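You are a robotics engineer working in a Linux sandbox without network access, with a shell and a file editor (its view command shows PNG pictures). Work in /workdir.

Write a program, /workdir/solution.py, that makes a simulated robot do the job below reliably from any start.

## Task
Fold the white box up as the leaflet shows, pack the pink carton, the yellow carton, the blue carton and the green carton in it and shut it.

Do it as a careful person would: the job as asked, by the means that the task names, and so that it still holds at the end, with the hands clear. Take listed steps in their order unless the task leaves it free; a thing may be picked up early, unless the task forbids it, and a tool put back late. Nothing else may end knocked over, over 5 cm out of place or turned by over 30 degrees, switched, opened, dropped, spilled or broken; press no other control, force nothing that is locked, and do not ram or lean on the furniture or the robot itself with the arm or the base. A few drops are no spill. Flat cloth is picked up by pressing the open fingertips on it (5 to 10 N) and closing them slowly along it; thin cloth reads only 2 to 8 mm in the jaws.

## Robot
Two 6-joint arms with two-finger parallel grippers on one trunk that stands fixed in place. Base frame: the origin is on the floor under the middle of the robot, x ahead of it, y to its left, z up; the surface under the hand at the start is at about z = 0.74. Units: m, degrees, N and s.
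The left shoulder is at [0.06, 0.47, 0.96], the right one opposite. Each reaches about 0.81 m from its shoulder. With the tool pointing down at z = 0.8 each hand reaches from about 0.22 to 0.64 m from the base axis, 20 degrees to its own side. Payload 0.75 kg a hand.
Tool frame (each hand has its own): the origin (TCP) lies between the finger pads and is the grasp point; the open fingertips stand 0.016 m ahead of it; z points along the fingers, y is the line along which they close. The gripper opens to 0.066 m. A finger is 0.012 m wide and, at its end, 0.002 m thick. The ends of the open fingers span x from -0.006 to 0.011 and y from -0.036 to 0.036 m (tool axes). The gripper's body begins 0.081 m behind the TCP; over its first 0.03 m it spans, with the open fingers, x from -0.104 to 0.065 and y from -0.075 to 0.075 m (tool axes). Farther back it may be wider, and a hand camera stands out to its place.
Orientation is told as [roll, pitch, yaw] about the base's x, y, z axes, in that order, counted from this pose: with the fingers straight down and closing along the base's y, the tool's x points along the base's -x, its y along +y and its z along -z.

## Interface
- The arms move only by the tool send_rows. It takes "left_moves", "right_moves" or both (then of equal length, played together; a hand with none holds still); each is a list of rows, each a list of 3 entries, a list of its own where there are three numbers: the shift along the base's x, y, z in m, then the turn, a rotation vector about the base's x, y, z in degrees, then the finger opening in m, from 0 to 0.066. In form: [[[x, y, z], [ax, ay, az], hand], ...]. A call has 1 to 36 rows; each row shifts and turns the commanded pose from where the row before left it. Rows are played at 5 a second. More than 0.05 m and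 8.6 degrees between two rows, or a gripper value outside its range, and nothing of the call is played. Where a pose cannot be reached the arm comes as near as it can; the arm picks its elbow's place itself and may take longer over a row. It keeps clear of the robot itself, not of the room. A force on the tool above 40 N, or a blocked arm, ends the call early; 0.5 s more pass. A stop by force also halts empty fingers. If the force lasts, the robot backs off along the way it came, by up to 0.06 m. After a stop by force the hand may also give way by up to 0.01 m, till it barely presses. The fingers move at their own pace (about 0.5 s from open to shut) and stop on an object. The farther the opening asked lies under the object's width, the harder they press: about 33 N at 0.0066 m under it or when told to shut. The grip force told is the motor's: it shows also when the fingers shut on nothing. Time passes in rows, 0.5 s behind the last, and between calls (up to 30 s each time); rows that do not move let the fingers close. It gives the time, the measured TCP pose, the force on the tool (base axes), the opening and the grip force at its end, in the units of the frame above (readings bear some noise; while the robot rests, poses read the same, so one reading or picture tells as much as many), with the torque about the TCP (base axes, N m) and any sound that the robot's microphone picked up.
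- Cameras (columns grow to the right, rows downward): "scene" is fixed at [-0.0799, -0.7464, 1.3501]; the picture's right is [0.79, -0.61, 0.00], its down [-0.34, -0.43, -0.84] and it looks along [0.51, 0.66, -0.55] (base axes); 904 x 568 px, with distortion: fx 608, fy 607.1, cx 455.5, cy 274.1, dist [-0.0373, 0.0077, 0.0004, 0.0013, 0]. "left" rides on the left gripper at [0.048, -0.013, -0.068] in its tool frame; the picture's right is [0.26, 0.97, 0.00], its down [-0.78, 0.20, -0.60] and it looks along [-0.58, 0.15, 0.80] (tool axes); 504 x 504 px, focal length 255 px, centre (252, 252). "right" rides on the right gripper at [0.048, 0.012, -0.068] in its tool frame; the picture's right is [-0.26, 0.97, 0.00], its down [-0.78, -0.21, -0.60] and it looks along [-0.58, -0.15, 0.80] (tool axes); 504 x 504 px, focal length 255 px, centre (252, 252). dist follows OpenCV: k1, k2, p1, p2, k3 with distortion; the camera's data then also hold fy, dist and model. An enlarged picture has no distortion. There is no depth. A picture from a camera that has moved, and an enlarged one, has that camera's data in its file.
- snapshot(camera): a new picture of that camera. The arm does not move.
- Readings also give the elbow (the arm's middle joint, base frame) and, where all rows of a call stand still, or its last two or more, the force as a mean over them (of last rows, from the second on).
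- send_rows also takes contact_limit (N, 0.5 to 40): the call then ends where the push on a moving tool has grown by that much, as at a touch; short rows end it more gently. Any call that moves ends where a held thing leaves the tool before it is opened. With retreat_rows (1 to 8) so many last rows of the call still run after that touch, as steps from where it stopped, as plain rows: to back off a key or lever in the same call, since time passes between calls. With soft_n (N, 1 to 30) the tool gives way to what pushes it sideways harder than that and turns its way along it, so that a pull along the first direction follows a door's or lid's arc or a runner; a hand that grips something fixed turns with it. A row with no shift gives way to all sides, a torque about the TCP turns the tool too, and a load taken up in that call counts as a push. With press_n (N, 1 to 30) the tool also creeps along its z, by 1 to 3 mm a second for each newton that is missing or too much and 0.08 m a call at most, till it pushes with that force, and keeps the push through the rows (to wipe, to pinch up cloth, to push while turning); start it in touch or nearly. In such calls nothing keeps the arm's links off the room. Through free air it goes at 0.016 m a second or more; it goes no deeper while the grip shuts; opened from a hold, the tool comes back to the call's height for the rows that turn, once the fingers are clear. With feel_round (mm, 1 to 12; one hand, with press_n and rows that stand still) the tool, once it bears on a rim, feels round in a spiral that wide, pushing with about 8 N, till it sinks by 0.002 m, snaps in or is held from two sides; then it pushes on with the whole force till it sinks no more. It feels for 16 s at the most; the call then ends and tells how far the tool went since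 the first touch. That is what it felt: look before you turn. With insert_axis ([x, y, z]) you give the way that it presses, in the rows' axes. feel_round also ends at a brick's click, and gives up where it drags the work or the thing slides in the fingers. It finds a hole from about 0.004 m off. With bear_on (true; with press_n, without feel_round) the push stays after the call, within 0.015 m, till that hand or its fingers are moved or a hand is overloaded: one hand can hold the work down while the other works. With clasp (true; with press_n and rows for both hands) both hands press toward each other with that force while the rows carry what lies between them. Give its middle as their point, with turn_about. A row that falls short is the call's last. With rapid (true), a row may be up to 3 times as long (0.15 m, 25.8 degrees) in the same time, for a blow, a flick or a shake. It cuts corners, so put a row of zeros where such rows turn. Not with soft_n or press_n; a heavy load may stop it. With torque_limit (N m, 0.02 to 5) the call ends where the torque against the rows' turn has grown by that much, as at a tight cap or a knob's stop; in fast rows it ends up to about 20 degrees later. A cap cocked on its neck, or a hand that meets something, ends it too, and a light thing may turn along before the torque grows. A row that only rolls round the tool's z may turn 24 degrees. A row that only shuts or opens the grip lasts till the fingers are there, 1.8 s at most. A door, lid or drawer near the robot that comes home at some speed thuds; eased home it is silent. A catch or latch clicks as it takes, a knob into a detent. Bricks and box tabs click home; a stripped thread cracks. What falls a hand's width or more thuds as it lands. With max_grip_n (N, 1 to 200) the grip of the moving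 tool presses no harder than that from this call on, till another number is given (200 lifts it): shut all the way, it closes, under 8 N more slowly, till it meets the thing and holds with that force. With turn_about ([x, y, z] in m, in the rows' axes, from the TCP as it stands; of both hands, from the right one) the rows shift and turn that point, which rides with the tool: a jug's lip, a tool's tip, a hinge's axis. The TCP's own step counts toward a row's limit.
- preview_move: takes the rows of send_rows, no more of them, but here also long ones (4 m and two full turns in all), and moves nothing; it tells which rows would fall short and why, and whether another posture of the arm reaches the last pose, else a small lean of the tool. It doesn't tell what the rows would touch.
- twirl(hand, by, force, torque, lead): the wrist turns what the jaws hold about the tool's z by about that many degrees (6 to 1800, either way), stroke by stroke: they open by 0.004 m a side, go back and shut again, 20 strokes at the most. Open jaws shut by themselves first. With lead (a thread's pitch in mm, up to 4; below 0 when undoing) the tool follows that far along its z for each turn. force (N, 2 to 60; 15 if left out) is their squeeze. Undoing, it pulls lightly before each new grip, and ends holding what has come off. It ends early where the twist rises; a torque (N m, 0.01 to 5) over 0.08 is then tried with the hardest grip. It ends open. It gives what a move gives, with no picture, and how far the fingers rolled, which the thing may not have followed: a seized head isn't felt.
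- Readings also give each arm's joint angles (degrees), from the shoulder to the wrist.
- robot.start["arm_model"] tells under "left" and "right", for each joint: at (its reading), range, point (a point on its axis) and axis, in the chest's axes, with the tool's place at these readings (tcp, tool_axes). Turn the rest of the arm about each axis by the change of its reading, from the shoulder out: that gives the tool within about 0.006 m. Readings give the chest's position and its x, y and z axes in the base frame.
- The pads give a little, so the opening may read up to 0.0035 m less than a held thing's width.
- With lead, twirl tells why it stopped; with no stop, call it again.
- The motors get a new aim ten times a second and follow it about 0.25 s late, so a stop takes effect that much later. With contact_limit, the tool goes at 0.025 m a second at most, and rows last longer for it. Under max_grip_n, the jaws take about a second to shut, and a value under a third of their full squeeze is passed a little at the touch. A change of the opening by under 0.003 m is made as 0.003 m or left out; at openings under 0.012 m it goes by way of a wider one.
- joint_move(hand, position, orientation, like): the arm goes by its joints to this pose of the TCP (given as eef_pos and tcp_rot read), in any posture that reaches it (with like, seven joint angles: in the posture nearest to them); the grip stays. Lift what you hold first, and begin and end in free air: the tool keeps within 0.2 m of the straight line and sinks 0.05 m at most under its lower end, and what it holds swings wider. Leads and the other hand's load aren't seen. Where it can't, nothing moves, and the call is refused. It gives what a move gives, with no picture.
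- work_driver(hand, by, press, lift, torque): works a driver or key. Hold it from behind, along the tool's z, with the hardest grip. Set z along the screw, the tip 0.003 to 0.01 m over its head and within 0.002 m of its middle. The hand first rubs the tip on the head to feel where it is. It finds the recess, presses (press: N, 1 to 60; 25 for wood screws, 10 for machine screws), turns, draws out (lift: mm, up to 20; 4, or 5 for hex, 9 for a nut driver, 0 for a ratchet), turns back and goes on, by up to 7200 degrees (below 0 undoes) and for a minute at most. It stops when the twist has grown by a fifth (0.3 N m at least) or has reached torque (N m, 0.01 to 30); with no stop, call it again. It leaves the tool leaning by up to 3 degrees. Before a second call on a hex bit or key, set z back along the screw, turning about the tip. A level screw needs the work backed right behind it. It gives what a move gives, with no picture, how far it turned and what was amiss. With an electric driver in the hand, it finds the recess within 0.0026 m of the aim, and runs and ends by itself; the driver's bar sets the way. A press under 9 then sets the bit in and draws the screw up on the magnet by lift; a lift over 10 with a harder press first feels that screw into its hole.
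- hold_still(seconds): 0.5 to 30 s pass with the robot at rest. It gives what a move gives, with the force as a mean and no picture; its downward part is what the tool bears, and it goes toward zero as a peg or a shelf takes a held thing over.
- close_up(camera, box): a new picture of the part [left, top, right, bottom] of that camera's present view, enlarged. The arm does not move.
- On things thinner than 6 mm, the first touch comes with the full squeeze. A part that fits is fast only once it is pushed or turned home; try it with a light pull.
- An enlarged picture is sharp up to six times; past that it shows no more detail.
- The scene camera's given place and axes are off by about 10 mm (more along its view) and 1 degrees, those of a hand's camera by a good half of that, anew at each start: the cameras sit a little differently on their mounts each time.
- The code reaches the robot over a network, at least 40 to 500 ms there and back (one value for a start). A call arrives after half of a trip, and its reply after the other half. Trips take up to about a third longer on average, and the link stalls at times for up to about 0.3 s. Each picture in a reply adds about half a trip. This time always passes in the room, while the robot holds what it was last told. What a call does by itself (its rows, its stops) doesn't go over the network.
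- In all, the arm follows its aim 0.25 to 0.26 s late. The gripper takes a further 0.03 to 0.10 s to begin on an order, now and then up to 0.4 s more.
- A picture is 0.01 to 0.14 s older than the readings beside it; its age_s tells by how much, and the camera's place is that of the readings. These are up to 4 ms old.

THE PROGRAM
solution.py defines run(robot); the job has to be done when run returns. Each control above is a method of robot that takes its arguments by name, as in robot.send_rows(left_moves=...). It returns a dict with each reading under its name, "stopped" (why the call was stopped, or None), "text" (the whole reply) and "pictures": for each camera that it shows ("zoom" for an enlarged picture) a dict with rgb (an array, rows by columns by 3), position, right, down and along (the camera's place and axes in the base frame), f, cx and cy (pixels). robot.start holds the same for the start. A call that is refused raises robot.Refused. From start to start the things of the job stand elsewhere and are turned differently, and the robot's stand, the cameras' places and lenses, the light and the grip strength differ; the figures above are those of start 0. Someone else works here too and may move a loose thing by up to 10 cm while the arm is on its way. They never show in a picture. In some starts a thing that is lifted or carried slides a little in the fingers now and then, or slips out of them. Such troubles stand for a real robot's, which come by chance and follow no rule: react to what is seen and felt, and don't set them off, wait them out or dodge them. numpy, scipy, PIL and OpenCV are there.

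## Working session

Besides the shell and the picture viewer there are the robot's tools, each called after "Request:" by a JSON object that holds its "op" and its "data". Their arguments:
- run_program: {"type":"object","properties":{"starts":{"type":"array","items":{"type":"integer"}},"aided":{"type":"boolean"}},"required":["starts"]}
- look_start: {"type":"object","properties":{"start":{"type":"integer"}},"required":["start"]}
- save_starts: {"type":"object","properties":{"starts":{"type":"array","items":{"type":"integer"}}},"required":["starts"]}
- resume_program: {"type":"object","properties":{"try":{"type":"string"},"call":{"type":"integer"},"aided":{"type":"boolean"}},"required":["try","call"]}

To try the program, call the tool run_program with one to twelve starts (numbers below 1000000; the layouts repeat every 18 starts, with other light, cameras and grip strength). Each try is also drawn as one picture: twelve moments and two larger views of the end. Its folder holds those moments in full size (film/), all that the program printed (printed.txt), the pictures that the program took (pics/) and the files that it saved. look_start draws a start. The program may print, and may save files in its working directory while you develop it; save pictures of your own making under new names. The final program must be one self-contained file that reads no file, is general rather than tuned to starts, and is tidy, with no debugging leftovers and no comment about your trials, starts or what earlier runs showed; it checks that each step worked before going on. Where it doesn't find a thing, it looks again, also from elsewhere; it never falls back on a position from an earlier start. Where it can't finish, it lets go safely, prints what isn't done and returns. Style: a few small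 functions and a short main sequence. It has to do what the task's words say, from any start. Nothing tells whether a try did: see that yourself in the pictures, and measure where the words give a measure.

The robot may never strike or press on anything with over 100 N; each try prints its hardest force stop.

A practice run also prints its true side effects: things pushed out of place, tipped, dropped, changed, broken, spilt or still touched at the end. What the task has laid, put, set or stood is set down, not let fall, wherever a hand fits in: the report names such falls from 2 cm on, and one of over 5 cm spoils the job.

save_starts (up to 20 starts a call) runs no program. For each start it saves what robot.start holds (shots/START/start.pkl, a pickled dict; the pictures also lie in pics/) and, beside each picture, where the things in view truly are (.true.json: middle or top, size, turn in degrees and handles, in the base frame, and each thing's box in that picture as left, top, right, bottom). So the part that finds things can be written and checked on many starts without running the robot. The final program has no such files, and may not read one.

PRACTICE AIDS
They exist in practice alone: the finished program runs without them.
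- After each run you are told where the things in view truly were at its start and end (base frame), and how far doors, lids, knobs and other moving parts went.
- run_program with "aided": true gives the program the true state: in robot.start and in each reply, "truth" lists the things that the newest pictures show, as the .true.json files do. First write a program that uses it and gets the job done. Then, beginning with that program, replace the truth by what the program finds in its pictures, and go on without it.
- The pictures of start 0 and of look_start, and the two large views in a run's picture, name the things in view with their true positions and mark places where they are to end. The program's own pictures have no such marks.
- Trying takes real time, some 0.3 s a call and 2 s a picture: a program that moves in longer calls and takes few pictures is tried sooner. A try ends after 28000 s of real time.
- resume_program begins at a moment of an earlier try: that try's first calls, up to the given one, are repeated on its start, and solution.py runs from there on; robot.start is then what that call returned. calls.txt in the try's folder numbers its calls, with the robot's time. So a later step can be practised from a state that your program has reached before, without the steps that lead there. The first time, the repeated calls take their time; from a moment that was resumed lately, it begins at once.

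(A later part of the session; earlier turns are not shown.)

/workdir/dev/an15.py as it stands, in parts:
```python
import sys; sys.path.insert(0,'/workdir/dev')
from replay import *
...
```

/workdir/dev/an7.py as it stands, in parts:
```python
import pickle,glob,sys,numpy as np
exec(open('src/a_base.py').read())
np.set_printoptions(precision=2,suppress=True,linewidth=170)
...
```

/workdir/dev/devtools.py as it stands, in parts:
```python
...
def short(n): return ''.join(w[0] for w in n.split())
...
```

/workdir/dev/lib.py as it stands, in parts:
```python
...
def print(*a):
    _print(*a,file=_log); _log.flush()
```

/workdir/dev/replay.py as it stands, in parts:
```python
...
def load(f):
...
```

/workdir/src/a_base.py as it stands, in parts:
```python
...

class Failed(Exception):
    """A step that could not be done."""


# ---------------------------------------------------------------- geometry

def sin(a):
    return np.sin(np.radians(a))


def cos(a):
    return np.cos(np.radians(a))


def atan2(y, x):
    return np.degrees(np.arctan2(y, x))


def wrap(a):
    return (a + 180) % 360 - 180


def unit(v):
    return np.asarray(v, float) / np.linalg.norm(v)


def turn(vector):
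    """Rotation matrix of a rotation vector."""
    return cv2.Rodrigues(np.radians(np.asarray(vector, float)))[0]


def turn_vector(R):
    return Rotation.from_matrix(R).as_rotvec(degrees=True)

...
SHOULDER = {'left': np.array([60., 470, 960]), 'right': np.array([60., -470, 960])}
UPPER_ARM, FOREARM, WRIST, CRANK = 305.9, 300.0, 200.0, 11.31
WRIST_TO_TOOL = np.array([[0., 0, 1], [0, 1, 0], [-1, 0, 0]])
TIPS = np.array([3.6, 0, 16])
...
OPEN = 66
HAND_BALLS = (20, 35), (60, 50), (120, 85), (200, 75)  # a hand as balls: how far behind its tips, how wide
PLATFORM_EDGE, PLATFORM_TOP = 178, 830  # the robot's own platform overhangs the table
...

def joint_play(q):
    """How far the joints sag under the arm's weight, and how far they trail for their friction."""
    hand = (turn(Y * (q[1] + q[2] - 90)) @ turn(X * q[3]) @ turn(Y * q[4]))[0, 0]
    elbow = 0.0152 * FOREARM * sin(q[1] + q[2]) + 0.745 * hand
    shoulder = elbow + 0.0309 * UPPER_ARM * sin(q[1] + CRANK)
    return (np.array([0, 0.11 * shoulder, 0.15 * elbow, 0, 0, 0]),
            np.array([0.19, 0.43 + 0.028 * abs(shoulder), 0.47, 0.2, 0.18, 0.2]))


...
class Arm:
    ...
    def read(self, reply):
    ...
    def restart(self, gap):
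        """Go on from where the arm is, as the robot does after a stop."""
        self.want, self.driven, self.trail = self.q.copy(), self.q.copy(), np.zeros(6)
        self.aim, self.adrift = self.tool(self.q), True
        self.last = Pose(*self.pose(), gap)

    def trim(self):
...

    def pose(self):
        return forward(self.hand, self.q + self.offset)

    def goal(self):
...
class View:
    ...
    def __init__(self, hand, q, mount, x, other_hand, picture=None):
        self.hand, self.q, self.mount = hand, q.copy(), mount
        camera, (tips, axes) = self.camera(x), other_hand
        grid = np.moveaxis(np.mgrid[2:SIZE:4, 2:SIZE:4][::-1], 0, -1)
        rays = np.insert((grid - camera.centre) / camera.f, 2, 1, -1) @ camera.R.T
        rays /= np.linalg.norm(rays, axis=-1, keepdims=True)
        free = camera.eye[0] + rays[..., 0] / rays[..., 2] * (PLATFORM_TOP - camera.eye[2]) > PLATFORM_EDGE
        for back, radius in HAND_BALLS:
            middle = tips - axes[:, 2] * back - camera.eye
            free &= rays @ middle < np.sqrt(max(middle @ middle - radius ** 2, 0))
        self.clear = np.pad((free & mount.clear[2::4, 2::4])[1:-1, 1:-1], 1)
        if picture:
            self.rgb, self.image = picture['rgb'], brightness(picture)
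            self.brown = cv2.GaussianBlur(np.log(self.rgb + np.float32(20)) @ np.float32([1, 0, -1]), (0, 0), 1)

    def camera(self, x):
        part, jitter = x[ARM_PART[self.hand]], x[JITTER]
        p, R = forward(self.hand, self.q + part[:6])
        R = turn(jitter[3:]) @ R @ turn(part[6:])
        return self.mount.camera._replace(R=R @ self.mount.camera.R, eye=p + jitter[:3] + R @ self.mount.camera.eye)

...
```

```bash
cd /workdir && python3 dev/lg.py 058 | head -60; python3 dev/lg.py 059 | head -24; cat dev/replay.py
```

```text
058_start15
p t673 o [14.1 7.4] i [-15.9 6.9] l -1 F [-2 0 0] g 30/0 fw=90 iw=90 lbe=68 ls=89 rbe=72 rfe=90 rs=89 wt=78 [292 -101 742] -180.0
right [-6.7 57.7] [-0.6 0.5 25.8]
g3 t676 o [7.5 7.9] i [-12.4 7.7] l -1 F [-3 -1 0] g 20/3 [294 -99 742] -178.0
right [-6.2 57.6] [0.7 1.9 26.6]
g5 t678 o [7.6 7.9] i [-12.3 7.7] l -1 F [-3 -1 0] g 20/3 wt=79 [294 -99 742] -178.0
right [-6.2 57.6] [-0.2 0.7 26.1]
g7 t681 o [7.2 7.9] i [-11.9 7.7] l -1 F [-3 0 0] g 19/8 [294 -99 742] -178.0
right [-6.1 57.6] [-0.2 1.6 26.5]
g9 t683 o [7.3 7.9] i [-11.8 7.7] l -1 F [-2 -1 0] g 19/7 [294 -99 742] -178.0
right [-6.2 57.6] [-0.1 2. 25.2]
g12 t686 o [7.2 7.9] i [-11.5 7.7] l -1 F [-2 0 0] g 19/10 [294 -99 742] -178.0
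right [-6.2 57.4] [0.3 1.4 25.5]
g18 t688 o [7.1 7.9] i [-11.2 7.7] l -1 F [-2 -1 0] g 18/15 iw=91 [294 -99 742] -178.0
right [-6.1 57.5] [-0.1 1.7 27.]
g28 t691 o [5.4 7.5] i [-5.9 7.3] l -1 F [2 1 0] g 11/16 iw=109 wt=71 [293 -101 742] -179.0
right [-6.2 58.4] [-0.5 -2.5 29.5]
home t691 o [5.4 7.5] i [-5.9 7.3] l -1 F [2 1 0] g 11/16 lfe=90 [293 -101 742] -179.0
SOUND ['click, click']
open t692 o [9. 10.2] i [-11.2 9.9] l -1 F [2 1 -1] g 20/0 iw=97 wt=83 [293 -101 742] -179.0
rup t694 o [9. 10.3] i [-11.2 10.] l -1 F [1 1 1] g 20/0 [292 -106 742] -179.0

059_start15
look1 r t701 ok 147/164 [288 -104 738 181] e [-2.6 0.9] 1 fw=90/90 iw=97/97 lbe=71/68 lfe=90/? ls=87/89 rbe=74/72 rfe=90/? rs=88/89 wt=83/82
p15 t705 o [-8.6 57.4] i [-8.6 57.4] l -4 F [-1 2 15] g 0/22 [291 -105 742] -179.0
p28 t706 o [-8.7 57.4] i [-8.7 57.4] l -5 F [0 1 21] g 0/22 [291 -105 742] -179.0
p38 t708 o [-9.4 56.9] i [-9.4 56.9] l -5 F [2 0 26] g 0/22 iw=96 wt=84 [291 -105 742] -179.0
p46 t709 o [-9.8 56.4] i [-9.8 56.4] l -5 F [2 1 27] g 0/22 fw=90 iw=91 wt=89 [291 -105 742] -179.0
up t710 o [-8. 89.9] i [-8. 89.9] l -5 F [0 0 -2] g 0/22 fw=90 [289 -112 742] -179.0
look2 r t720 FAIL 46/90 [287 -104 739 181] e [-1.6 7.7] 1 
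press t722 o [48.4 -0.2] i [-16.6 2.9] l 2.7 F [0 2 21] g 65.1/0 0.0
sw153/20 t733 o [-10.7 8.6] i [-15.1 4.2] l -44.4 F [3 1 9] g 6.2/0 0.2
sw149/30 t734 o [-10.1 9.4] i [-15.5 3.8] l -45.5 F [8 1 17] g 7.8/0 0.2
look3 r t743 ok 151/194 [286 -112 738 182] e [-2.5 0.9] 0 llw=4/0
look4 r t746 ok 85/108 [286 -112 738 182] e [-2.7 1.] 0 
press t748 o [49.1 0.1] i [-15.9 3.] l 2.6 F [2 1 18] g 65.1/0 0.2
STOP t757 stopped in row 3 (right hand): the force on the tool passed its limit at 46 []
look5 r t765 ok 165/198 [286 -111 738 182] e [-2.4 1.1] 0 
look6 r t768 ok 78/96 [286 -111 738 182] e [-2.6 1.3] 0 
press t770 o [49.3 0.2] i [-16.6 3.] l 2.5 F [1 -1 23] g 65.9/0 0.2
sw169/32 t786 o [-13.9 5.8] i [-15.5 4.2] l -44.9 F [7 1 14] g 2.3/0 0.1
look7 r t795 ok 167/201 [287 -111 738 182] e [-2. 1.2] -0 
look8 r t798 ok 76/101 [286 -111 738 182] e [-2.1 1.3] -0 
press t800 o [48.2 -0.1] i [-16.4 3.1] l 2.9 F [-3 -1 19] g 64.7/0 0.1
sw173/31 t811 o [-13.1 4.7] i [-14.2 3.6] l -44.6 F [5 2 14] g 1.6/0 0.2
look9 r t819 ok 165/204 [286 -113 738 182] e [-2.2 0.7] 1 
"""replay.py rundir [first last]: run the saved looks through the present vision"""
import sys,pickle,glob,time,os
exec(''.join(open(f).read() for f in sorted(glob.glob('/workdir/src/*.py'))))
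np.set_printoptions(precision=1,suppress=True,linewidth=200)
def short(n): return ''.join(w[0] for w in n.split())
FAR=(np.array([0,2000,2000.]),np.eye(3))
def load(f):
    d=pickle.load(open(f,'rb'))
    m=d['mount']; d['mnt']=mount=Mount(Camera(*m[0]),np.unpackbits(m[1]).reshape(504,504)>0,m[2])
    d['view']=View(d['hand'],d['q'],mount,d['x'],d.get('other',FAR),{'rgb':cv2.imdecode(d['png'],1)})
    d['T']={t['name'].replace('white box ',''):t for t in d['truth'] or []}
    if 'creases' in d['k']: cr=d['k'].pop('creases'); d['k']['crease']=cr[0] if cr else None
    if len(d['a'])>2:
        cr=d['a'][2]; d['k']['crease']=(cr[0] if isinstance(cr[0],tuple) else cr) if cr else None; d['a']=d['a'][:2]
    if d['k'].get('crease'): d['k']['crease']=Crease(*d['k']['crease'])
    return d
def draw(view,x,exp,found,name):
    im=view.rgb[...,::-1].copy(); uv=pixels(view.camera(x),rim_points(*place_panels(x[CENTRE],x[YAW],x[ANGLES]),slice(None)))
    for i in exp: cv2.circle(im,tuple(np.int32(uv[i]+.5).tolist()),1,(0,200,0) if i in found else (0,0,255),-1)
    cv2.imwrite(name,im)
def errors(c,d):
    view,x,exp,found=c.seen; t=d['T'].get('white box')
    e=np.r_[x[18:20]-np.array(t['centre'][:2])*1e3,wrap(x[YAW]-t['yaw'])] if t else np.zeros(3)
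    return e,{short(n):(round(v),round(d['T'][n]['now'])) for n,v in zip(NAMES[1:],x[ANGLES]) if 'now' in d['T'].get(n,{}) and abs(v-d['T'][n]['now'])>4}
def report(n,ok,c,d,t0):
    view,x,exp,found=c.seen
    print(n,'ok' if ok else 'FAIL','%d/%d %.2f'%(len(found),len(exp),c.share),*errors(c,d),'%.1fs'%(time.time()-t0))
    os.makedirs('/workdir/pics/rp',exist_ok=True); draw(view,x,exp,found,'/workdir/pics/rp/%s.jpg'%n)
def cell_of(d):
    c=Cell.__new__(Cell); c.x,c.covariance=d['x'].copy(),d['cov'].copy(); c.arms=[]; c.view=lambda arm:d['view']; return c
if __name__=='__main__':
    fs=sorted(glob.glob(sys.argv[1]+'/look*.pkl'))
    if len(sys.argv)>2: fs=fs[int(sys.argv[2])-1:int(sys.argv[3])]
    for f in fs:
        d=load(f); c=cell_of(d); t0=time.time()
        ok=c.look(None,*d['a'],**d['k']); report(os.path.basename(f)[4:-4],ok,c,d,t0)
```

```bash
cd /workdir && for r in 051 053 055 056 057 072; do echo "=== $r"; f=$(ls runs/${r}_*/solution.py | head -1); awk '/^def cal_left/{p=1} p' $f | tail -n +5 | cut -c1-280 | head -30; done; python3 dev/lg.py 057 | head -40
```

```text
=== 051
def run(robot):
    c=Cell(robot); a=c.right; l=c.left; B=[250,150,700,430]
    drag(c,a,(285,-100),180,(0,20))
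    c.travel(a,Pose(np.array([330,-380,900.]),pointing_down(X),OPEN))
    cal_left(c)
    pin_base(c,a)
    S=Section(c,l,(0,-81.5),(0,-1)); i0=c.angle('inner wall')
    c.travel(l,S.pose(MIDDLE,110,125,0,OPEN),height=85)
    c.travel(l,S.pose(MIDDLE,90,105,0,OPEN),height=85)
    c.travel(l,S.pose(MIDDLE,75,85,10,OPEN),height=85); c.look(l,12,3)
    S=Section(c,l,(0,-81.5),(0,-1),S.side)
    def held(f,gap,reach=38): return S.pose(MIDDLE,*chain(f,5,min(i0,85-f),reach,0),max(85-f-i0,0),gap)
    c.move(l,[held(0,40,70),held(0,40)],shift=15); c.move(l,[held(0,0)],max_grip_n=12)
    c.move(l,[held(f,0) for f in (12,24,38,52)],shift=7); peek(c,l,S,'lift',B)
    c.move(l,[held(f,0) for f in (40,28)],shift=7)
    def under(f): return S.pose(OUTER,*on_front(f,44),33+f/7,OPEN,pull=3)
    c.move(l,[held(28,OPEN)]*2+[S.pose(OUTER,72,25,20,OPEN),S.pose(OUTER,62,14,33,OPEN)],shift=15,max_grip_n=200); peek(c,l,S,'open',B)
    c.move(l,[under(f) for f in (20,35,50,65,87)],shift=7); peek(c,l,S,'f87',B)
    for w,i,reach,h in ((5,62,42,44),(8,85,40,44),(10,105,38,42),(12,125,36,36),(25,135,35,31),(50,125,34,26)):
        c.move(l,[between(S,on_front(87,h),chain(87,w,i,reach),3 if 80<i<130 else 0)],shift=5,angle=3); peek(c,l,S,'r%d'%(w+i),B)
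    c.move(l,[S.pose(MIDDLE,-3,26,0,10),S.pose(MIDDLE,-3,26,0,0)]); peek(c,l,S,'sq',B)
    c.move(l,[S.pose(MIDDLE,-3,26,0,0,10)]*3); peek(c,l,S,'dn',B)
    c.wait(1)
    c.move(l,[S.pose(MIDDLE,-8,26,0,30),S.pose(MIDDLE,-8,26,0,30)]); peek(c,l,S,'open',B)
=== 053
def run(robot):
    c=Cell(robot); a=c.right; l=c.left; B=[250,150,700,430]
    S=Section(c,l,(0,-81.5),(0,-1))
    def here(z,gap,press,sq): 
        return S.pose(MIDDLE,S.tip(l,MIDDLE)[0],z,0,gap,press,0,sq)
    c.move(l,[l.goal()._replace(gap=9,squeeze=9)]*3); peek(c,l,S,'sq')
    for k in range(4):
        c.move(l,[l.goal()._replace(p=l.goal().p-Z*4)]*2); peek(c,l,S,'dn'); log(c.reply['text'][:0])
    c.wait(1)
    c.move(l,[here(S.tip(l,MIDDLE)[1],9,0,9)]*2); peek(c,l,S,'relax')
    c.move(l,[l.goal()._replace(gap=30,squeeze=0)]*3); peek(c,l,S,'open',B)
    c.move(l,[S.pose(MIDDLE,-8,80,0,OPEN)]); l.trim(); peek(c,l,S,'up',B); c.look(l,0)
=== 055
def run(robot):
    c=Cell(robot); a=c.right; l=c.left; B=[250,150,700,430]
    pin_base(c,a)
    S=Section(c,l,(-52,-81.5),(0,-1),1)
    c.travel(l,S.pose(MIDDLE,90,105,0,OPEN),height=85); c.look(l,12,3)
    S=Section(c,l,(-52,-81.5),(0,-1),1)
    raise_front_wall(c,S); peek(c,l,S,'f87',B)
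    roll_inner_wall(c,S)
    press_tabs_home(c,S); peek(c,l,S,'home',B)
    c.move(l,[l.goal()._replace(gap=30,press=np.zeros(3))]*3); peek(c,l,S,'open')
    c.move(a,[a.goal()._replace(p=a.goal().p+Z*40,press=np.zeros(3))]); peek(c,l,S,'rup')
    c.move(l,[S.pose(MIDDLE,-4,100,0,40)]); peek(c,l,S,'up',B)
=== 056
def run(robot):
    c=Cell(robot); a=c.right; l=c.left; B=[250,150,700,430]
    S=Section(c,l,(-52,-81.5),(0,-1),1)
    press_tabs_home(c,S); peek(c,l,S,'home',B)
    c.move(l,[l.goal()._replace(gap=30)]*3); peek(c,l,S,'open')
    c.move(a,[a.goal()._replace(p=a.goal().p+Z*40,press=np.zeros(3))]); peek(c,l,S,'rup')
    c.move(l,[S.pose(MIDDLE,-4,100,0,40)]); peek(c,l,S,'up',B)
=== 057
def run(robot):
    c=Cell(robot); a=c.right; l=c.left; B=[250,150,700,430]
    S=Section(c,l,(-52,-81.5),(0,-1),1)
    press_tabs_home(c,S); peek(c,l,S,'home',B)
    c.move(l,[l.goal()._replace(gap=30)]*3); peek(c,l,S,'open')
    c.move(a,[a.goal()._replace(p=a.goal().p+Z*40,press=np.zeros(3))]); peek(c,l,S,'rup')
    c.move(l,[S.pose(MIDDLE,-4,100,0,40)]); peek(c,l,S,'up',B)
=== 072
def close(c):
    a=c.right; l=c.left; B=[330,150,630,370]
    lift_lid(c,a); raise_lid(c,a); S=tuck_flap(c,a)
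    c.move(l,[on_wall_top(c,0),on_wall_top(c,15),on_wall_top(c,0)._replace(p=c.at(58,-200,150))]); peek(c,a,S,'left off')
    for s in (6,2,-1):
        c.move(a,[S.pose(INNER,*on_lid(s,97),-15,OPEN)],shift=5); peek(c,a,S,'s%d'%s)
    c.wait(3)
    c.move(a,[S.pose(INNER,97,z,-15,OPEN) for z in (65,130)],shift=10); c.travel(a,Pose(c.at(100,150,220),pointing_down(X),OPEN),height=200); peek(c,a,S,'off',B)
    for t in (5,20): c.wait(t); peek(c,a,S,'later')
def run(robot):
    c=Cell(robot); a=c.right; l=c.left
    fold_flap(c,a,'lid flap',64,76)
    carry(c,a,(365,-115),188)
    fold_flap(c,a,'right lid wing',93,103)
    carry(c,a,(340,-120),180)
    pin_wall_top(c,l)
    for n in ('left back ear','right back ear'): fold_ear(c,a,n,162)
    close(c)
057_start15
look1 r t650 ok 129/187 [289 -100 738 181] e [-2.8 0.7] 1 fw=90/90 iw=125/124 lbe=69/68 lfe=90/? ls=88/90 rbe=74/72 rfe=90/? rs=90/90 wt=45/48
g4 t656 o [6.4 7.4] i [-7.6 7.2] l -1 F [-2 0 0] g 14/5 bw=-1 iw=123 wt=50 [293 -101 743] -179.0
right [-4.2 60.5] [-1.8 -1.7 12.5] 20.843082734203776
g4 t658 o [6.1 7.4] i [-7.2 7.3] l -1 F [-2 -1 0] g 13/3 wt=51 [293 -101 742] -179.0
right [-5.7 60.] [-0.2 -0.7 13.5] 28.637315635449163
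g8 t660 o [5.8 7.6] i [-4.7 7.4] l -1 F [3 2 -3] g 10/6 iw=122 wt=56 [293 -101 742] -179.0
right [-5.9 59.6] [-0.2 -2.7 16.4] 34.27008934123872
g12 t663 o [5.4 8.6] i [-3.2 8.4] l -1 F [6 4 -2] g 9/11 iw=119 wt=61 [292 -101 742] -179.0
right [-6.2 59.4] [0.1 -0.3 22.2] 36.77344855056266
g18 t665 o [4.6 8.1] i [-4. 7.9] l -1 F [1 1 -3] g 9/16 [292 -101 742] -180.0
right [-6.3 59.3] [-0.5 -0.9 20.6] 39.185181037352294
g28 t667 o [4.4 8.] i [-3.8 7.8] l -1 F [1 1 -3] g 8/28 [292 -101 742] -180.0
right [-6.3 59.3] [-0.5 0.5 22.5] 41.322432432405385
g28 t670 o [4.4 7.9] i [-3.8 7.7] l -1 F [0 1 -3] g 8/28 [292 -101 742] -180.0
right [-6.4 59.3] [0.1 -1.2 21.] 44.15314114431896
home t670 o [4.4 7.9] i [-3.8 7.7] l -1 F [0 1 -3] g 8/28 lfe=90 [292 -101 742] -180.0
open t671 o [15.3 7.6] i [-15.1 7.1] l -1 F [-2 -1 -1] g 30/1 iw=97 ls=88 rs=88 wt=70 [292 -101 742] -180.0
rup t672 o [15.3 7.7] i [-15.1 7.2] l -1 F [-3 -1 -1] g 30/1 fw=88 iw=101 rfe=90 wt=56 [293 -93 742] -179.0
up t675 o [13.4 109.1] i [-25.2 109.9] l 1 F [-1 -1 -2] g 39/1 bw=1 fw=87 iw=98 l=1 wt=46 [311 -91 813] 179.0
```

```bash
cd /workdir && python3 dev/lg.py 051 | head -30; python3 dev/lg.py 056 | head -30; python3 - <<'E'
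import pickle,numpy as np,json,glob
np.set_printoptions(precision=0,suppress=True,linewidth=200)
for s in range(18):
    T={}
    for f in glob.glob('shots/%d/pics/*.true.json'%s)+glob.glob('shots/%d/*.true.json'%s):
        d=json.load(open(f))
        for t in (d if isinstance(d,list) else d.get('things',[])): T[t['name']]=t
    o=[]
    for n in ('order board','pink carton','yellow carton','blue carton','green carton'):
        t=T.get(n)
        if t:
            p=np.array(t['centre'])*1e3; w=p[:2]-(60,470)
            o.append('%s(%d,%d)y%d'%(n[0],p[0],p[1],t['yaw'])+('' if n[0]=='o' else ' d%d a%d'%(np.hypot(*w),(t['yaw']-np.degrees(np.arctan2(w[1],w[0]))+90)%180-90)))
    print(s,' | '.join(o))
E
```

```text
051_start15
look1 r t562 ok 185/210 [291 -104 738 180] e [-2.5 2.] 1 iw=63/60 lbe=69/69 lfe=83/82 ls=81/82 rbe=72/72 rfe=82/80 rs=79/80
look2 l t575 ok 30/32 [301 -102 738 178] e [7.4 3.6] -1 
REACH left 17 of 48 d477 [-59. 30.8 87.5 -0. 61.6 -237.9]
look3 l t587 ok 52/73 [298 -101 738 177] e [4.9 4.1] -2 
look4 l t591 ok 192/239 [297 -103 738 179] e [3.7 2.5] -1 iw=60/60 lfe=80/82
REACH left 2 of 34 d374 [-52.4 14.6 115.2 -28.5 33.5 240.2]
look5 l t599 ok 91/128 [296 -102 738 179] e [2.8 3.6] -0 
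look6 l t611 ok 42/56 [295 -100 738 179] e [1.3 4.5] -0 iw=63/60
lift t619 o [38.6 82.6] i [36.3 82.6] l -0 F [1 2 -6] g 2/12 fw=50 iw=40 [294 -105 742] -180.0
open t624 o [63.7 12.9] i [8.1 48.3] l 33 F [0 0 0] g 66/0 fw=22 iw=59 [294 -105 741] -180.0
f87 t627 o [5.7 42.8] i [-40.7 89.5] l 45 F [5 0 1] g 66/0 fw=86 lfe=89 ls=80 rfe=88 rs=79 [294 -105 741] -180.0
r67 t628 o [3.9 44.2] i [-34.5 80.1] l 43 F [3 1 2] g 53/1 fw=87 iw=64 wt=1 [294 -105 741] -180.0
r93 t630 o [5. 45.3] i [-38.1 63.5] l 23 F [4 1 1] g 47/0 fw=86 iw=85 wt=5 [294 -105 741] -180.0
r115 t632 o [1.3 49.1] i [-38.1 55.1] l 9 F [1 2 4] g 40/4 fw=89 iw=94 rfe=92 [294 -105 741] -180.0
r137 t634 o [-0.6 50.3] i [-32.6 51.] l 1 F [4 3 11] g 32/10 fw=91 iw=103 lfe=91 rfe=93 rs=81 wt=3 [294 -105 741] -180.0
r160 t636 o [-0.9 50.1] i [-26.4 46.6] l -8 F [6 4 16] g 26/22 iw=109 ls=82 rfe=91 wt=9 [294 -105 741] -180.0
r175 t638 o [-0.7 50.2] i [-21.3 48.1] l -6 F [5 2 15] g 21/26 iw=112 rs=82 [294 -105 741] -180.0
sq t644 o [-0.7 50.3] i [-15.1 50.7] l 1 F [12 7 18] g 14/28 iw=119 ls=83 wt=5 [294 -105 741] -180.0
dn t645 o [-0.8 50.3] i [-14.8 50.7] l 2 F [10 5 23] g 14/28 lfe=90 rs=83 [294 -105 741] -180.0
open t648 o [0.2 36.1] i [-29.8 36.8] l 1 F [3 1 7] g 30/1 rfe=90 wt=10 [294 -105 741] -180.0

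056_start15
STOP t650 ['row 11 (row 11: the arm would meet the other arm; short by 0.015 m and 0.0 degrees)']
look1 r t650 ok 146/195 [289 -100 738 181] e [-2.4 0.8] 0 fw=90/90 iw=125/124 lbe=69/68 lfe=90/90 ls=88/90 rbe=74/72 rfe=90/90 rs=90/90 wt=45/48
gNone t654 o [6.4 7.3] i [-7.6 7.2] l -1 F [0 0 1] g 14/5 bw=-1 iw=123 wt=50 [293 -101 744] -179.0
right [-4.6 60.1] [-2.2 -3.1 19.9] 18.0
STOP t656 stopped in row 2 (left hand): the held thing left the tool; the commanded p []
gNone t656 o [5.2 7.3] i [-8.1 7.2] l -0 F [-1 -2 1] g 13/2 iw=119 wt=55 [292 -101 742] -180.0
right [-5.7 59.9] [-0.6 -2.3 3.2] 31.20826422864063
g13 t658 o [5.4 7.2] i [-8.3 7.1] l -0 F [-1 -1 0] g 14/2 [292 -101 742] -180.0
right [-6.1 59.9] [-0.6 1. 14.7] 37.491827141427514
STOP t661 stopped in row 2 (left hand): the held thing left the tool; the commanded p []
g11 t661 o [4.3 6.9] i [-6.6 6.8] l -0 F [-2 -1 2] g 11/2 ls=88 rs=88 wt=58 [292 -102 742] -180.0
right [-6.7 59.5] [-1.6 -1.6 1.2] 42.82165674362008
g9 t664 o [1.7 10.8] i [-8.4 10.8] l -0 F [0 0 -2] g 10/4 iw=120 [291 -104 744] 179.0
right [-6.9 59.9] [-1. -1.1 4.9] 46.0
g6 t666 o [-0.1 12.2] i [-8.7 12.2] l -0 F [0 0 -3] g 9/13 wt=59 [290 -105 745] 178.0
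right [-6.9 59.9] [0. 1.2 7.4] 46.0
g0 t673 o [-1. 13.9] i [-9.6 14.] l 0 F [1 0 -3] g 9/13 iw=119 wt=60 [290 -105 747] 178.0
right [-7. 59.9] [1. -0.1 7.] 46.0
g0 t675 o [-1.2 14.3] i [-9.8 14.3] l 0 F [0 1 -3] g 9/13 [290 -105 747] 178.0
right [-7. 60.] [0.1 -0.2 6.4] 46.0
home t675 o [-1.2 14.3] i [-9.8 14.3] l 0 F [0 1 -3] g 9/13 [290 -105 747] 178.0
open t677 o [8.3 15.3] i [-21.3 15.5] l 0 F [-2 0 -1] g 30/1 fw=89 iw=106 wt=52 [292 -104 742] -180.0
rup t678 o [7.9 15.7] i [-22.1 16.] l 1 F [-1 -1 -2] g 30/1 iw=105 wt=47 [293 -99 742] -179.0
up t680 o [9.9 112.3] i [-30.7 113.4] l 2 F [-1 0 -1] g 41/0 fw=52 iw=74 lfe=82 ls=83 rfe=82 rs=83 wt=34 [295 -115 742] 179.0

0 o(499,240)y-76 | p(404,241)y-72 d413 a-38 | y(482,210)y-82 d495 a-50 | b(535,275)y-79 d513 a-56 | g(614,244)y-69 d598 a-46
1 o(417,230)y136 | p(499,279)y140 d478 a-16 | y(416,265)y130 d410 a-20 | b(404,181)y133 d449 a-6 | g(321,168)y143 d399 a12
2 o(414,189)y91 | p(506,165)y95 d540 a-50 | y(438,214)y85 d456 a-60 | b(370,164)y88 d435 a-47 | g(302,213)y98 d353 a-35
3 o(462,233)y45 | p(509,150)y49 d551 a84 | y(497,233)y39 d497 a67 | b(413,247)y42 d417 a74 | g(401,330)y52 d368 a74
4 o(437,197)y132 | p(522,240)y136 d516 a-17 | y(438,232)y126 d446 a-21 | b(421,149)y129 d483 a-9 | g(337,140)y139 d430 a8
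5 p(532,88)y-11 d607 a27 | y(597,141)y-21 d629 a10 | g(632,273)y-8 d604 a11
6 o(404,210)y5 | p(387,116)y9 d481 a56 | y(431,188)y-1 d466 a36 | b(376,252)y2 d383 a36 | g(420,323)y12 d388 a34
7 o(377,225)y-45 | p(294,178)y-41 d374 a10 | y(378,190)y-51 d423 a-9 | b(391,274)y-48 d384 a-17 | g(474,286)y-38 d453 a-14
8 o(439,175)y127 | p(527,210)y131 d534 a-19 | y(443,209)y121 d463 a-24 | b(419,128)y124 d495 a-12 | g(335,126)y134 d440 a5
9 o(423,284)y114 | p(518,299)y118 d488 a-41 | y(435,316)y108 d405 a-49 | b(394,243)y111 d403 a-34 | g(311,261)y121 d326 a-19
10 o(490,186)y64 | p(562,123)y68 d610 a-77 | y(523,198)y58 d536 a88 | b(440,183)y61 d476 a-81 | g(401,258)y71 d401 a-77
11 o(399,171)y-88 | p(306,193)y-84 d370 a-35 | y(376,146)y-94 d452 a-48 | b(442,198)y-91 d468 a-55 | g(512,150)y-81 d553 a-45
12 p(608,52)y94 d689 a-48 | y(540,103)y84 d604 a-58 | b(472,53)y87 d586 a-47 | g(404,103)y97 d503 a-36
13 o(533,176)y25 | p(549,82)y29 d624 a67 | y(566,164)y19 d591 a50 | b(492,205)y22 d506 a53 | g(509,288)y32 d484 a54
14 o(320,178)y2 | p(298,85)y6 d452 a64 | y(346,155)y-4 d425 a43 | b(294,221)y-1 d341 a45 | g(342,291)y9 d334 a41
15 o(486,212)y111 | p(581,222)y115 d577 a-39 | y(499,244)y105 d493 a-47 | b(454,173)y108 d493 a-34 | g(372,195)y118 d415 a-20
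16 o(490,187)y109 | p(585,193)y113 d593 a-39 | y(505,219)y103 d510 a-47 | b(457,149)y106 d510 a-35 | g(376,174)y116 d432 a-20
17 p(524,198)y-60 d537 a-29 | y(607,183)y-70 d617 a-42 | b(646,258)y-67 d623 a-47 | g(729,243)y-57 d706 a-38
```

```bash
cd /workdir && cat > dev/an16.py <<'E'
import pickle,numpy as np,cv2
G=np.stack(np.meshgrid(np.arange(760,40,-4.),np.arange(400,-800,-4.),indexing='ij'),-1); ims=[]
for s in range(18):
    S=pickle.load(open('shots/%d/start.pkl'%s,'rb')); p=S['pictures']['scene']
    R=np.column_stack([p['right'],p['down'],p['along']]); d=(np.insert(G,2,740,-1)-np.array(p['position'])*1e3)@R
    uv=np.float32(d[...,:2]/d[...,2:]*p['f']+[p['cx'],p['cy']])
    im=cv2.remap(p['rgb'][...,::-1].copy(),uv[...,0],uv[...,1],1); im=np.uint8(255*(im/255.)**.6)
    for x in (150,200,250): im[(760-x)//4,::6]=(0,0,255)
    cv2.putText(im,str(s),(5,20),0,.6,(0,255,0),2); ims.append(im)
cv2.imwrite('pics/s.png',np.vstack([np.hstack(ims[i:i+5]+[ims[0]*0]*(5-len(ims[i:i+5]))) for i in range(0,18,5)]))
E
python3 dev/an16.py; python3 - <<'E'
import pickle,glob,numpy as np
D=[r for f in glob.glob('/workdir/runs/075*/probe.pkl') for r in pickle.load(open(f,'rb'))]
e=[]
for gap,R,y,z,x in D:
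    B=np.array([[0,k*gap/2,-16,12] for k in(1,-1)]+[[-4,k*.55*gap,-61,30] for k in (1,-1)]+[[-8,k*40,-104,37] for k in(1,-1)]+[[48,12,-90,16],[-80,0,-115,26]],float)
    P=np.array([x,y,z])+B[:,:3]@R.T
    d=np.hypot(np.maximum(P[:,0]-178,0),np.maximum(P[:,2]-840,0))-B[:,3]
    if x>135: e.append(d.min())
print(len(e),np.percentile(e,[0,5,25,50,75,95,100]).round(1))
E
```

```text
144 [-23.1 -10.7  -4.6  -2.6  -0.6   2.6  15.5]
```

View /workdir/pics/s.png

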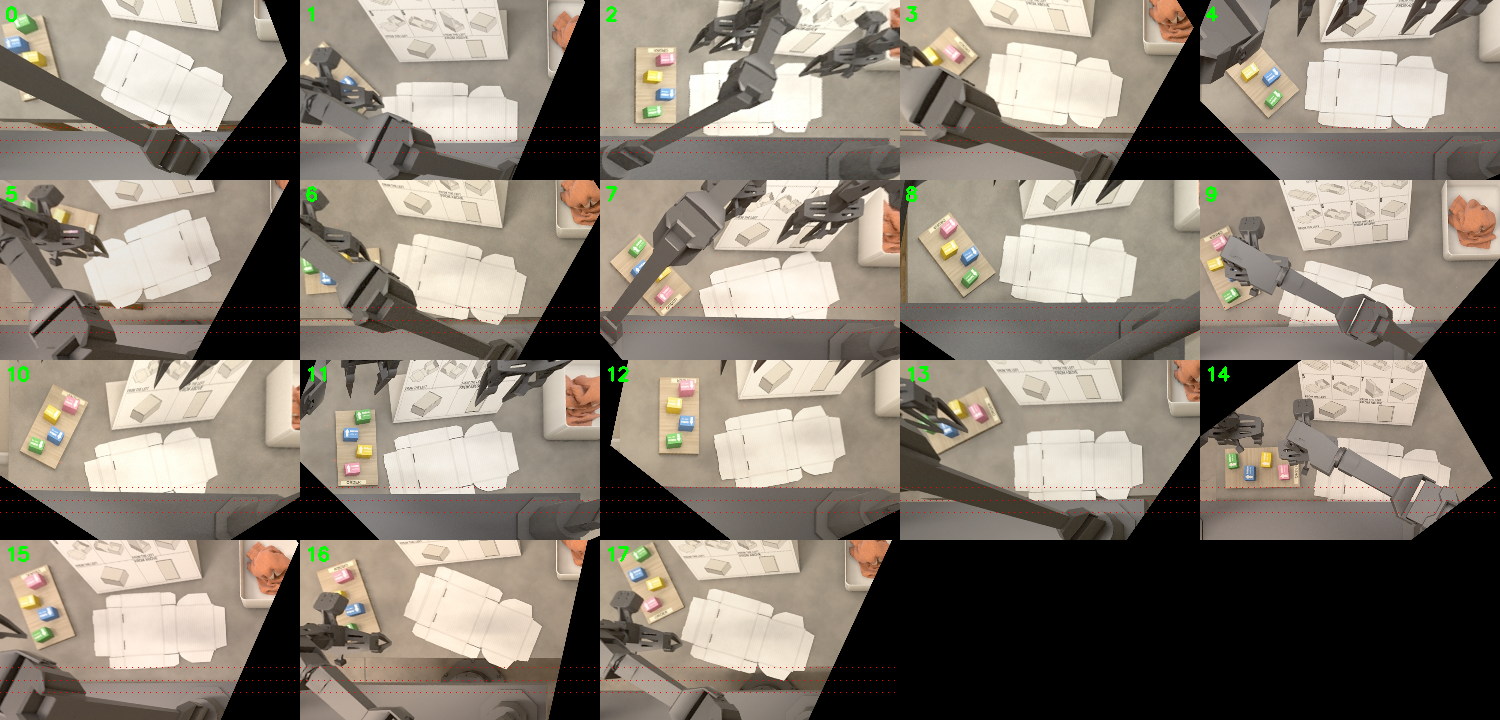

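```bash
cd /workdir && export OMP_NUM_THREADS=1 OPENBLAS_NUM_THREADS=1 && cat > dev/an17.py <<'E'
import sys; sys.path.insert(0,'/workdir/dev')
from replay import *
G=np.stack(np.meshgrid(np.arange(460,100,-2.5),np.arange(150,-600,-2.5),indexing='ij'),-1); ims=[]
for s in range(18):
    S=pickle.load(open('shots/%d/start.pkl'%s,'rb')); p=S['pictures']['right']
    R=np.column_stack([p['right'],p['down'],p['along']]); d=(np.insert(G,2,740,-1)-np.array(p['position'])*1e3)@R
    uv=np.float32(d[...,:2]/d[...,2:]*p['f']+[p['cx'],p['cy']])
    im=cv2.remap(p['rgb'][...,::-1].copy(),uv[...,0],uv[...,1],1); im=np.uint8(255*(im/255.)**.6)
    for x in (200,250,300): im[int((460-x)/2.5),::12]=(0,0,255)
    cv2.putText(im,str(s),(5,20),0,.6,(0,255,0),2); ims.append(im)
cv2.imwrite('pics/s.png',np.vstack([np.hstack(ims[i:i+5]+[ims[0]*0]*(5-len(ims[i:i+5]))) for i in range(0,18,5)]))
E
python3 dev/an17.py
```

```text
(no output)
```

View /workdir/pics/s.png

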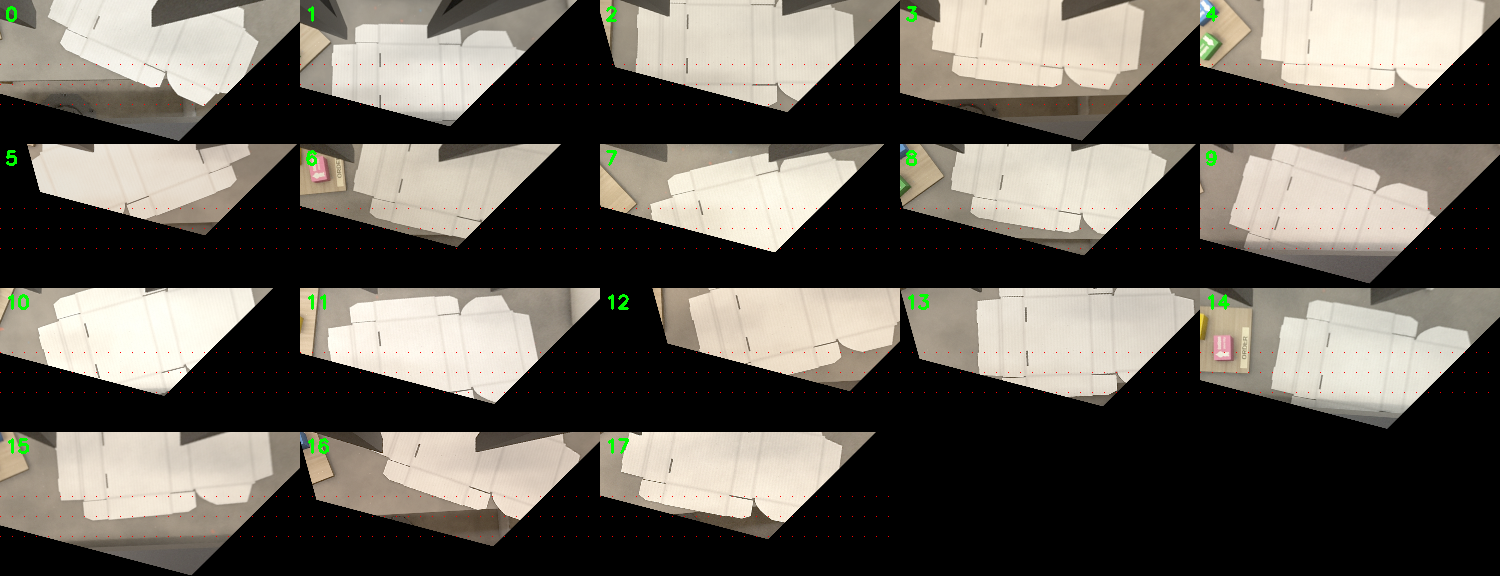

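```bash
cd /workdir && cat > dev/an18.py <<'E'
import pickle,numpy as np,cv2
rows=[]
for s in (1,5,6,7,9,12,14,17):
    D=pickle.load(open('runs/061_start%d/shots.pkl'%s,'rb')); ims=[cv2.imdecode(d['pic']['rgb'],1)[...,::-1] for d in D[2:4]]
    rows+= [cv2.resize(i,(378,378),interpolation=cv2.INTER_AREA) for i in (ims+[ims[0]*0])[:2]]
cv2.imwrite('pics/s.png',np.vstack([np.hstack(rows[i:i+4]) for i in range(0,16,4)]))
E
python3 dev/an18.py
```

```text
(no output)
```

View /workdir/pics/s.png

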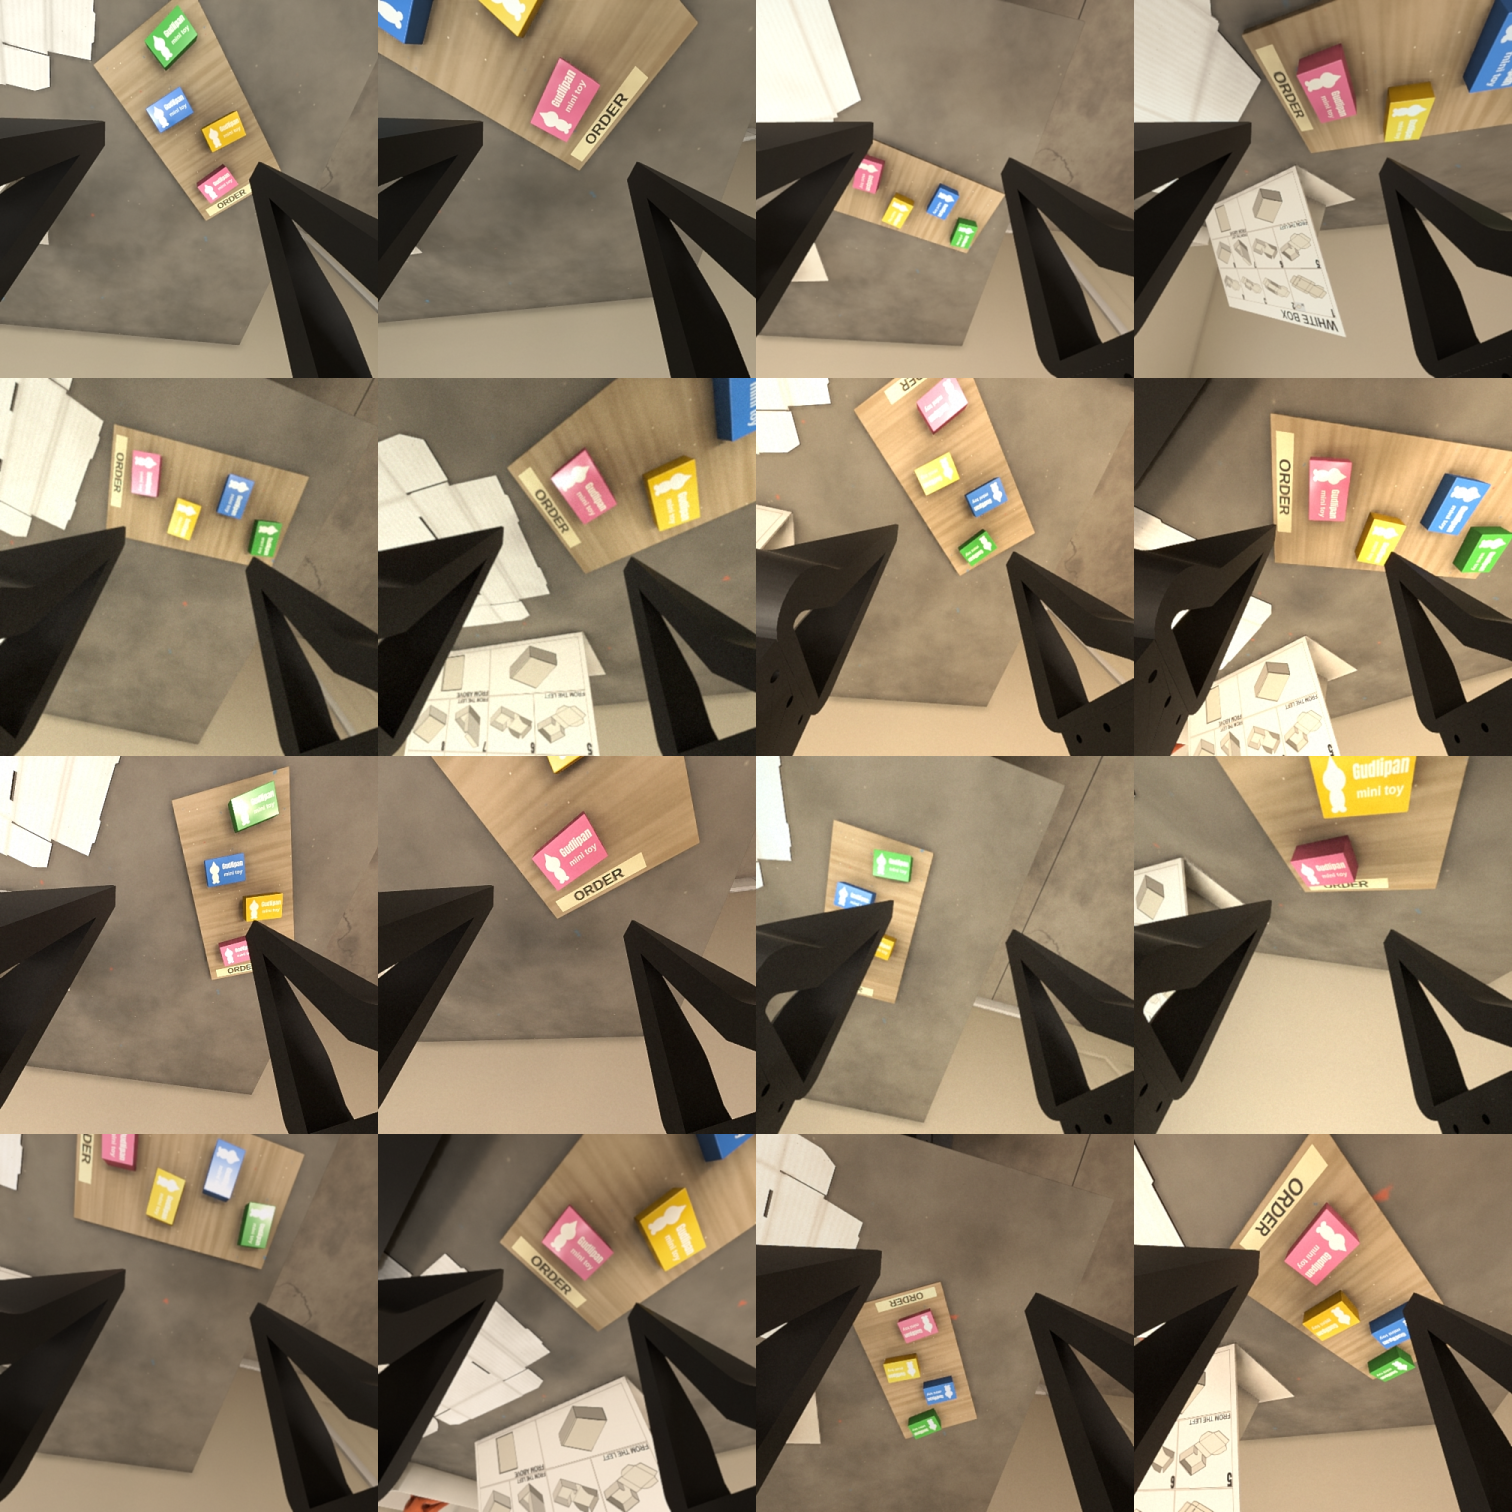

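```bash
cd /workdir && cp -r src src_v2 && python3 - <<'E'
import re
p='src/a_base.py'; s=open(p).read()
s=s.replace('''class Failed(Exception):
    """A step that could not be done."""
''','''class Failed(Exception):
    """A step that could not be done."""


class Stopped(Failed):
    """A move that the robot cut short."""
''')
s=s.replace('''def unit(v):
    return np.asarray(v, float) / np.linalg.norm(v)
''','''def unit(v):
    return np.asarray(v, float) / np.linalg.norm(v)


def heading(angle):
    return np.array([cos(angle), sin(angle)])


def level(angle):
    return np.array([cos(angle), sin(angle), 0])
''')
a=s.index("HAND_BALLS = "); b=s.index("def joint_play")
s=s[:a]+'''PLATFORM_EDGE, PLATFORM_TOP = 178, 840  # the robot's own platform overhangs the table

# press: force that the hand is to exert; finger: which fingertip exerts it (-1 or 1, 0 for both);
# squeeze: how much narrower than the gap the fingers are told to be.
Pose = namedtuple('Pose', 'p R gap press finger squeeze', defaults=(np.zeros(3), 0, 0))


def forward(hand, q):
    F = turn(Z * q[0]) @ turn(Y * (q[1] + q[2] - 90))
    R = F @ turn(X * q[3]) @ turn(Y * q[4]) @ turn(X * q[5]) @ WRIST_TO_TOOL
    elbow = SHOULDER[hand] + turn(Z * q[0]) @ turn(Y * (q[1] + CRANK)) @ Z * UPPER_ARM
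    return elbow + F[:, 0] * FOREARM + R @ (Z * WRIST + TIPS), R


def wrist_from_shoulder(hand, p, R):
    return p - R @ (Z * WRIST + TIPS) - SHOULDER[hand]


def inverse(hand, p, R, near=None):
    """Joint angles for a pose, or for many: those nearest to `near`, else those with the plain wrist."""
    x, y, z = wrist_from_shoulder(hand, p, R).T
    d = np.sqrt(x * x + y * y + z * z)
    up, down = (np.degrees(np.arccos(np.minimum(1, (a * a + d * d - b * b) / (2 * a * d))))
                for a, b in ((UPPER_ARM, FOREARM), (FOREARM, UPPER_ARM)))
    waist, slope = atan2(y, x), down - atan2(z, np.hypot(x, y))
    forearm = Rotation.from_euler('ZY', np.array([waist, slope]).T, degrees=True).as_matrix()
    W = (WRIST_TO_TOOL @ R.swapaxes(-1, -2) @ forearm).T
    q = np.array([waist, 90 + slope - down - up - CRANK, up + down + CRANK, atan2(W[1, 0], -W[2, 0]),
                  atan2(np.hypot(*W[1:, 0]), W[0, 0]), atan2(W[0, 1], W[0, 2])]).T
    if near is None:
        return q
    flipped = q * [1, 1, 1, 1, -1, 1] + [0, 0, 0, 180, 0, 180]
    return min((near + wrap(c - near) for c in (q, flipped)), key=lambda c: abs(c - near).sum())


def hand_balls(pose):
    """The middles and radii of balls that fill a hand."""
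    g = pose.gap / 2
    balls = np.array([(x, k * y, -back, radius) for k in (1, -1) for x, y, back, radius in (
        (0, g, 2, 4), (0, g, 16, 12), (-4, 1.1 * g, 61, 30), (-8, 40, 104, 37), (48, 12, 90, 16))]
        + [(-80, 0, -115, 26), (0, 0, -155, 42), (0, 0, -216, 42)])
    return pose.p[..., None, :] + balls[:, :3] @ pose.R.swapaxes(-1, -2), balls[:, 3]


def reach_to_spare(hand, pose):
    """By about how much a pose could shift before the arm is stretched, at a joint's end or at the platform."""
    q, (middles, radii) = inverse(hand, pose.p, pose.R).T, hand_balls(pose)
    platform = np.hypot(np.maximum(middles[..., 0] - PLATFORM_EDGE, 0), np.maximum(middles[..., 2] - PLATFORM_TOP, 0))
    joints = np.min([68 - q[1], 174 - q[2], q[4] - 9, 122 - q[4], 168 - abs(q[3]), 168 - abs(q[5])], 0)
    return np.min([592 - np.linalg.norm(wrist_from_shoulder(hand, pose.p, pose.R), axis=-1), 4 * joints,
                   np.where(platform < radii + 60, platform - radii, 60).min(-1)], 0)


def between_hands(a, b):
    """The room between two hands in these poses."""
    (p, r), (q, s) = hand_balls(a), hand_balls(b)
    return (np.linalg.norm(p[:, None] - q, axis=-1) - r[:, None] - s).min()


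'''+s[b:]
s=s.replace('''        self.last = Pose(*self.pose(), gap)
''','''        self.last = self.pose()._replace(gap=gap)
''')
s=s.replace('''    def pose(self):
        return forward(self.hand, self.q + self.offset)
''','''    def pose(self):
        return Pose(*forward(self.hand, self.q + self.offset), self.opening)
''')
s=s.replace('''        camera, (tips, axes) = self.camera(x), other_hand
''','''        camera = self.camera(x)
''')
s=s.replace('''        for back, radius in HAND_BALLS:
            middle = tips - axes[:, 2] * back - camera.eye
            free &= rays @ middle < np.sqrt(max(middle @ middle - radius ** 2, 0))
''','''        for middle, radius in zip(*hand_balls(other_hand)):
            middle = middle - camera.eye
            free &= rays @ middle < np.sqrt(max(middle @ middle - (radius + 14) ** 2, 0))
''')
open(p,'w').write(s)
E
cat > /tmp/t1.py <<'E'
import numpy as np,time
A={};B={}
exec(open('/workdir/src_v2/a_base.py').read(),A); exec(open('/workdir/src/a_base.py').read(),B)
rng=np.random.default_rng(0); Q=rng.uniform([-60,-20,40,-150,15,-160],[60,60,150,150,110,160],(500,6))
P,R=map(np.array,zip(*[A['forward']('right',q) for q in Q]))
print(abs(B['inverse']('right',P,R)-Q).max(), abs(B['inverse']('right',P[3],R[3],Q[3])-Q[3]).max())
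t=time.time(); r=B['reach_to_spare']('right',B['Pose'](P,R,66)); print(time.time()-t, r[:5],[B['reach_to_spare']('right',B['Pose'](P[i],R[i],66)) for i in range(5)])
E
python3 /tmp/t1.py; python3 - <<'E'
import json,glob
S=set()
for f in glob.glob('/workdir/shots/*/pics/*.true.json'):
    d=json.load(open(f))
    for t in (d if isinstance(d,list) else d.get('things',[])):
        if 'carton' in t['name'] or 'board' in t['name']: S.add((t['name'],str(t.get('size'))))
print(S)
E
grep -n "click" -r runs/058_start15/calls.txt | head; tail -3 runs/058_start15/calls.txt
```

```text
2.5579538487363607e-13 8.526512829121202e-14
0.0008220672607421875 [11.34550692 35.50528022 60.          9.28617873 60.        ] [np.float64(11.345506918360343), np.float64(35.505280217789505), np.float64(60.0), np.float64(9.286178727883453), np.float64(60.0)]
{('green carton', '[0.056, 0.038, 0.022]'), ('yellow carton', '[0.056, 0.038, 0.022]'), ('blue carton', '[0.056, 0.038, 0.022]'), ('pink carton', '[0.056, 0.038, 0.022]'), ('order board', '[0.16, 0.3, 0.009]')}
435 692.4 s snapshot
436 693.7 s send_rows
437 693.8 s close_up
```

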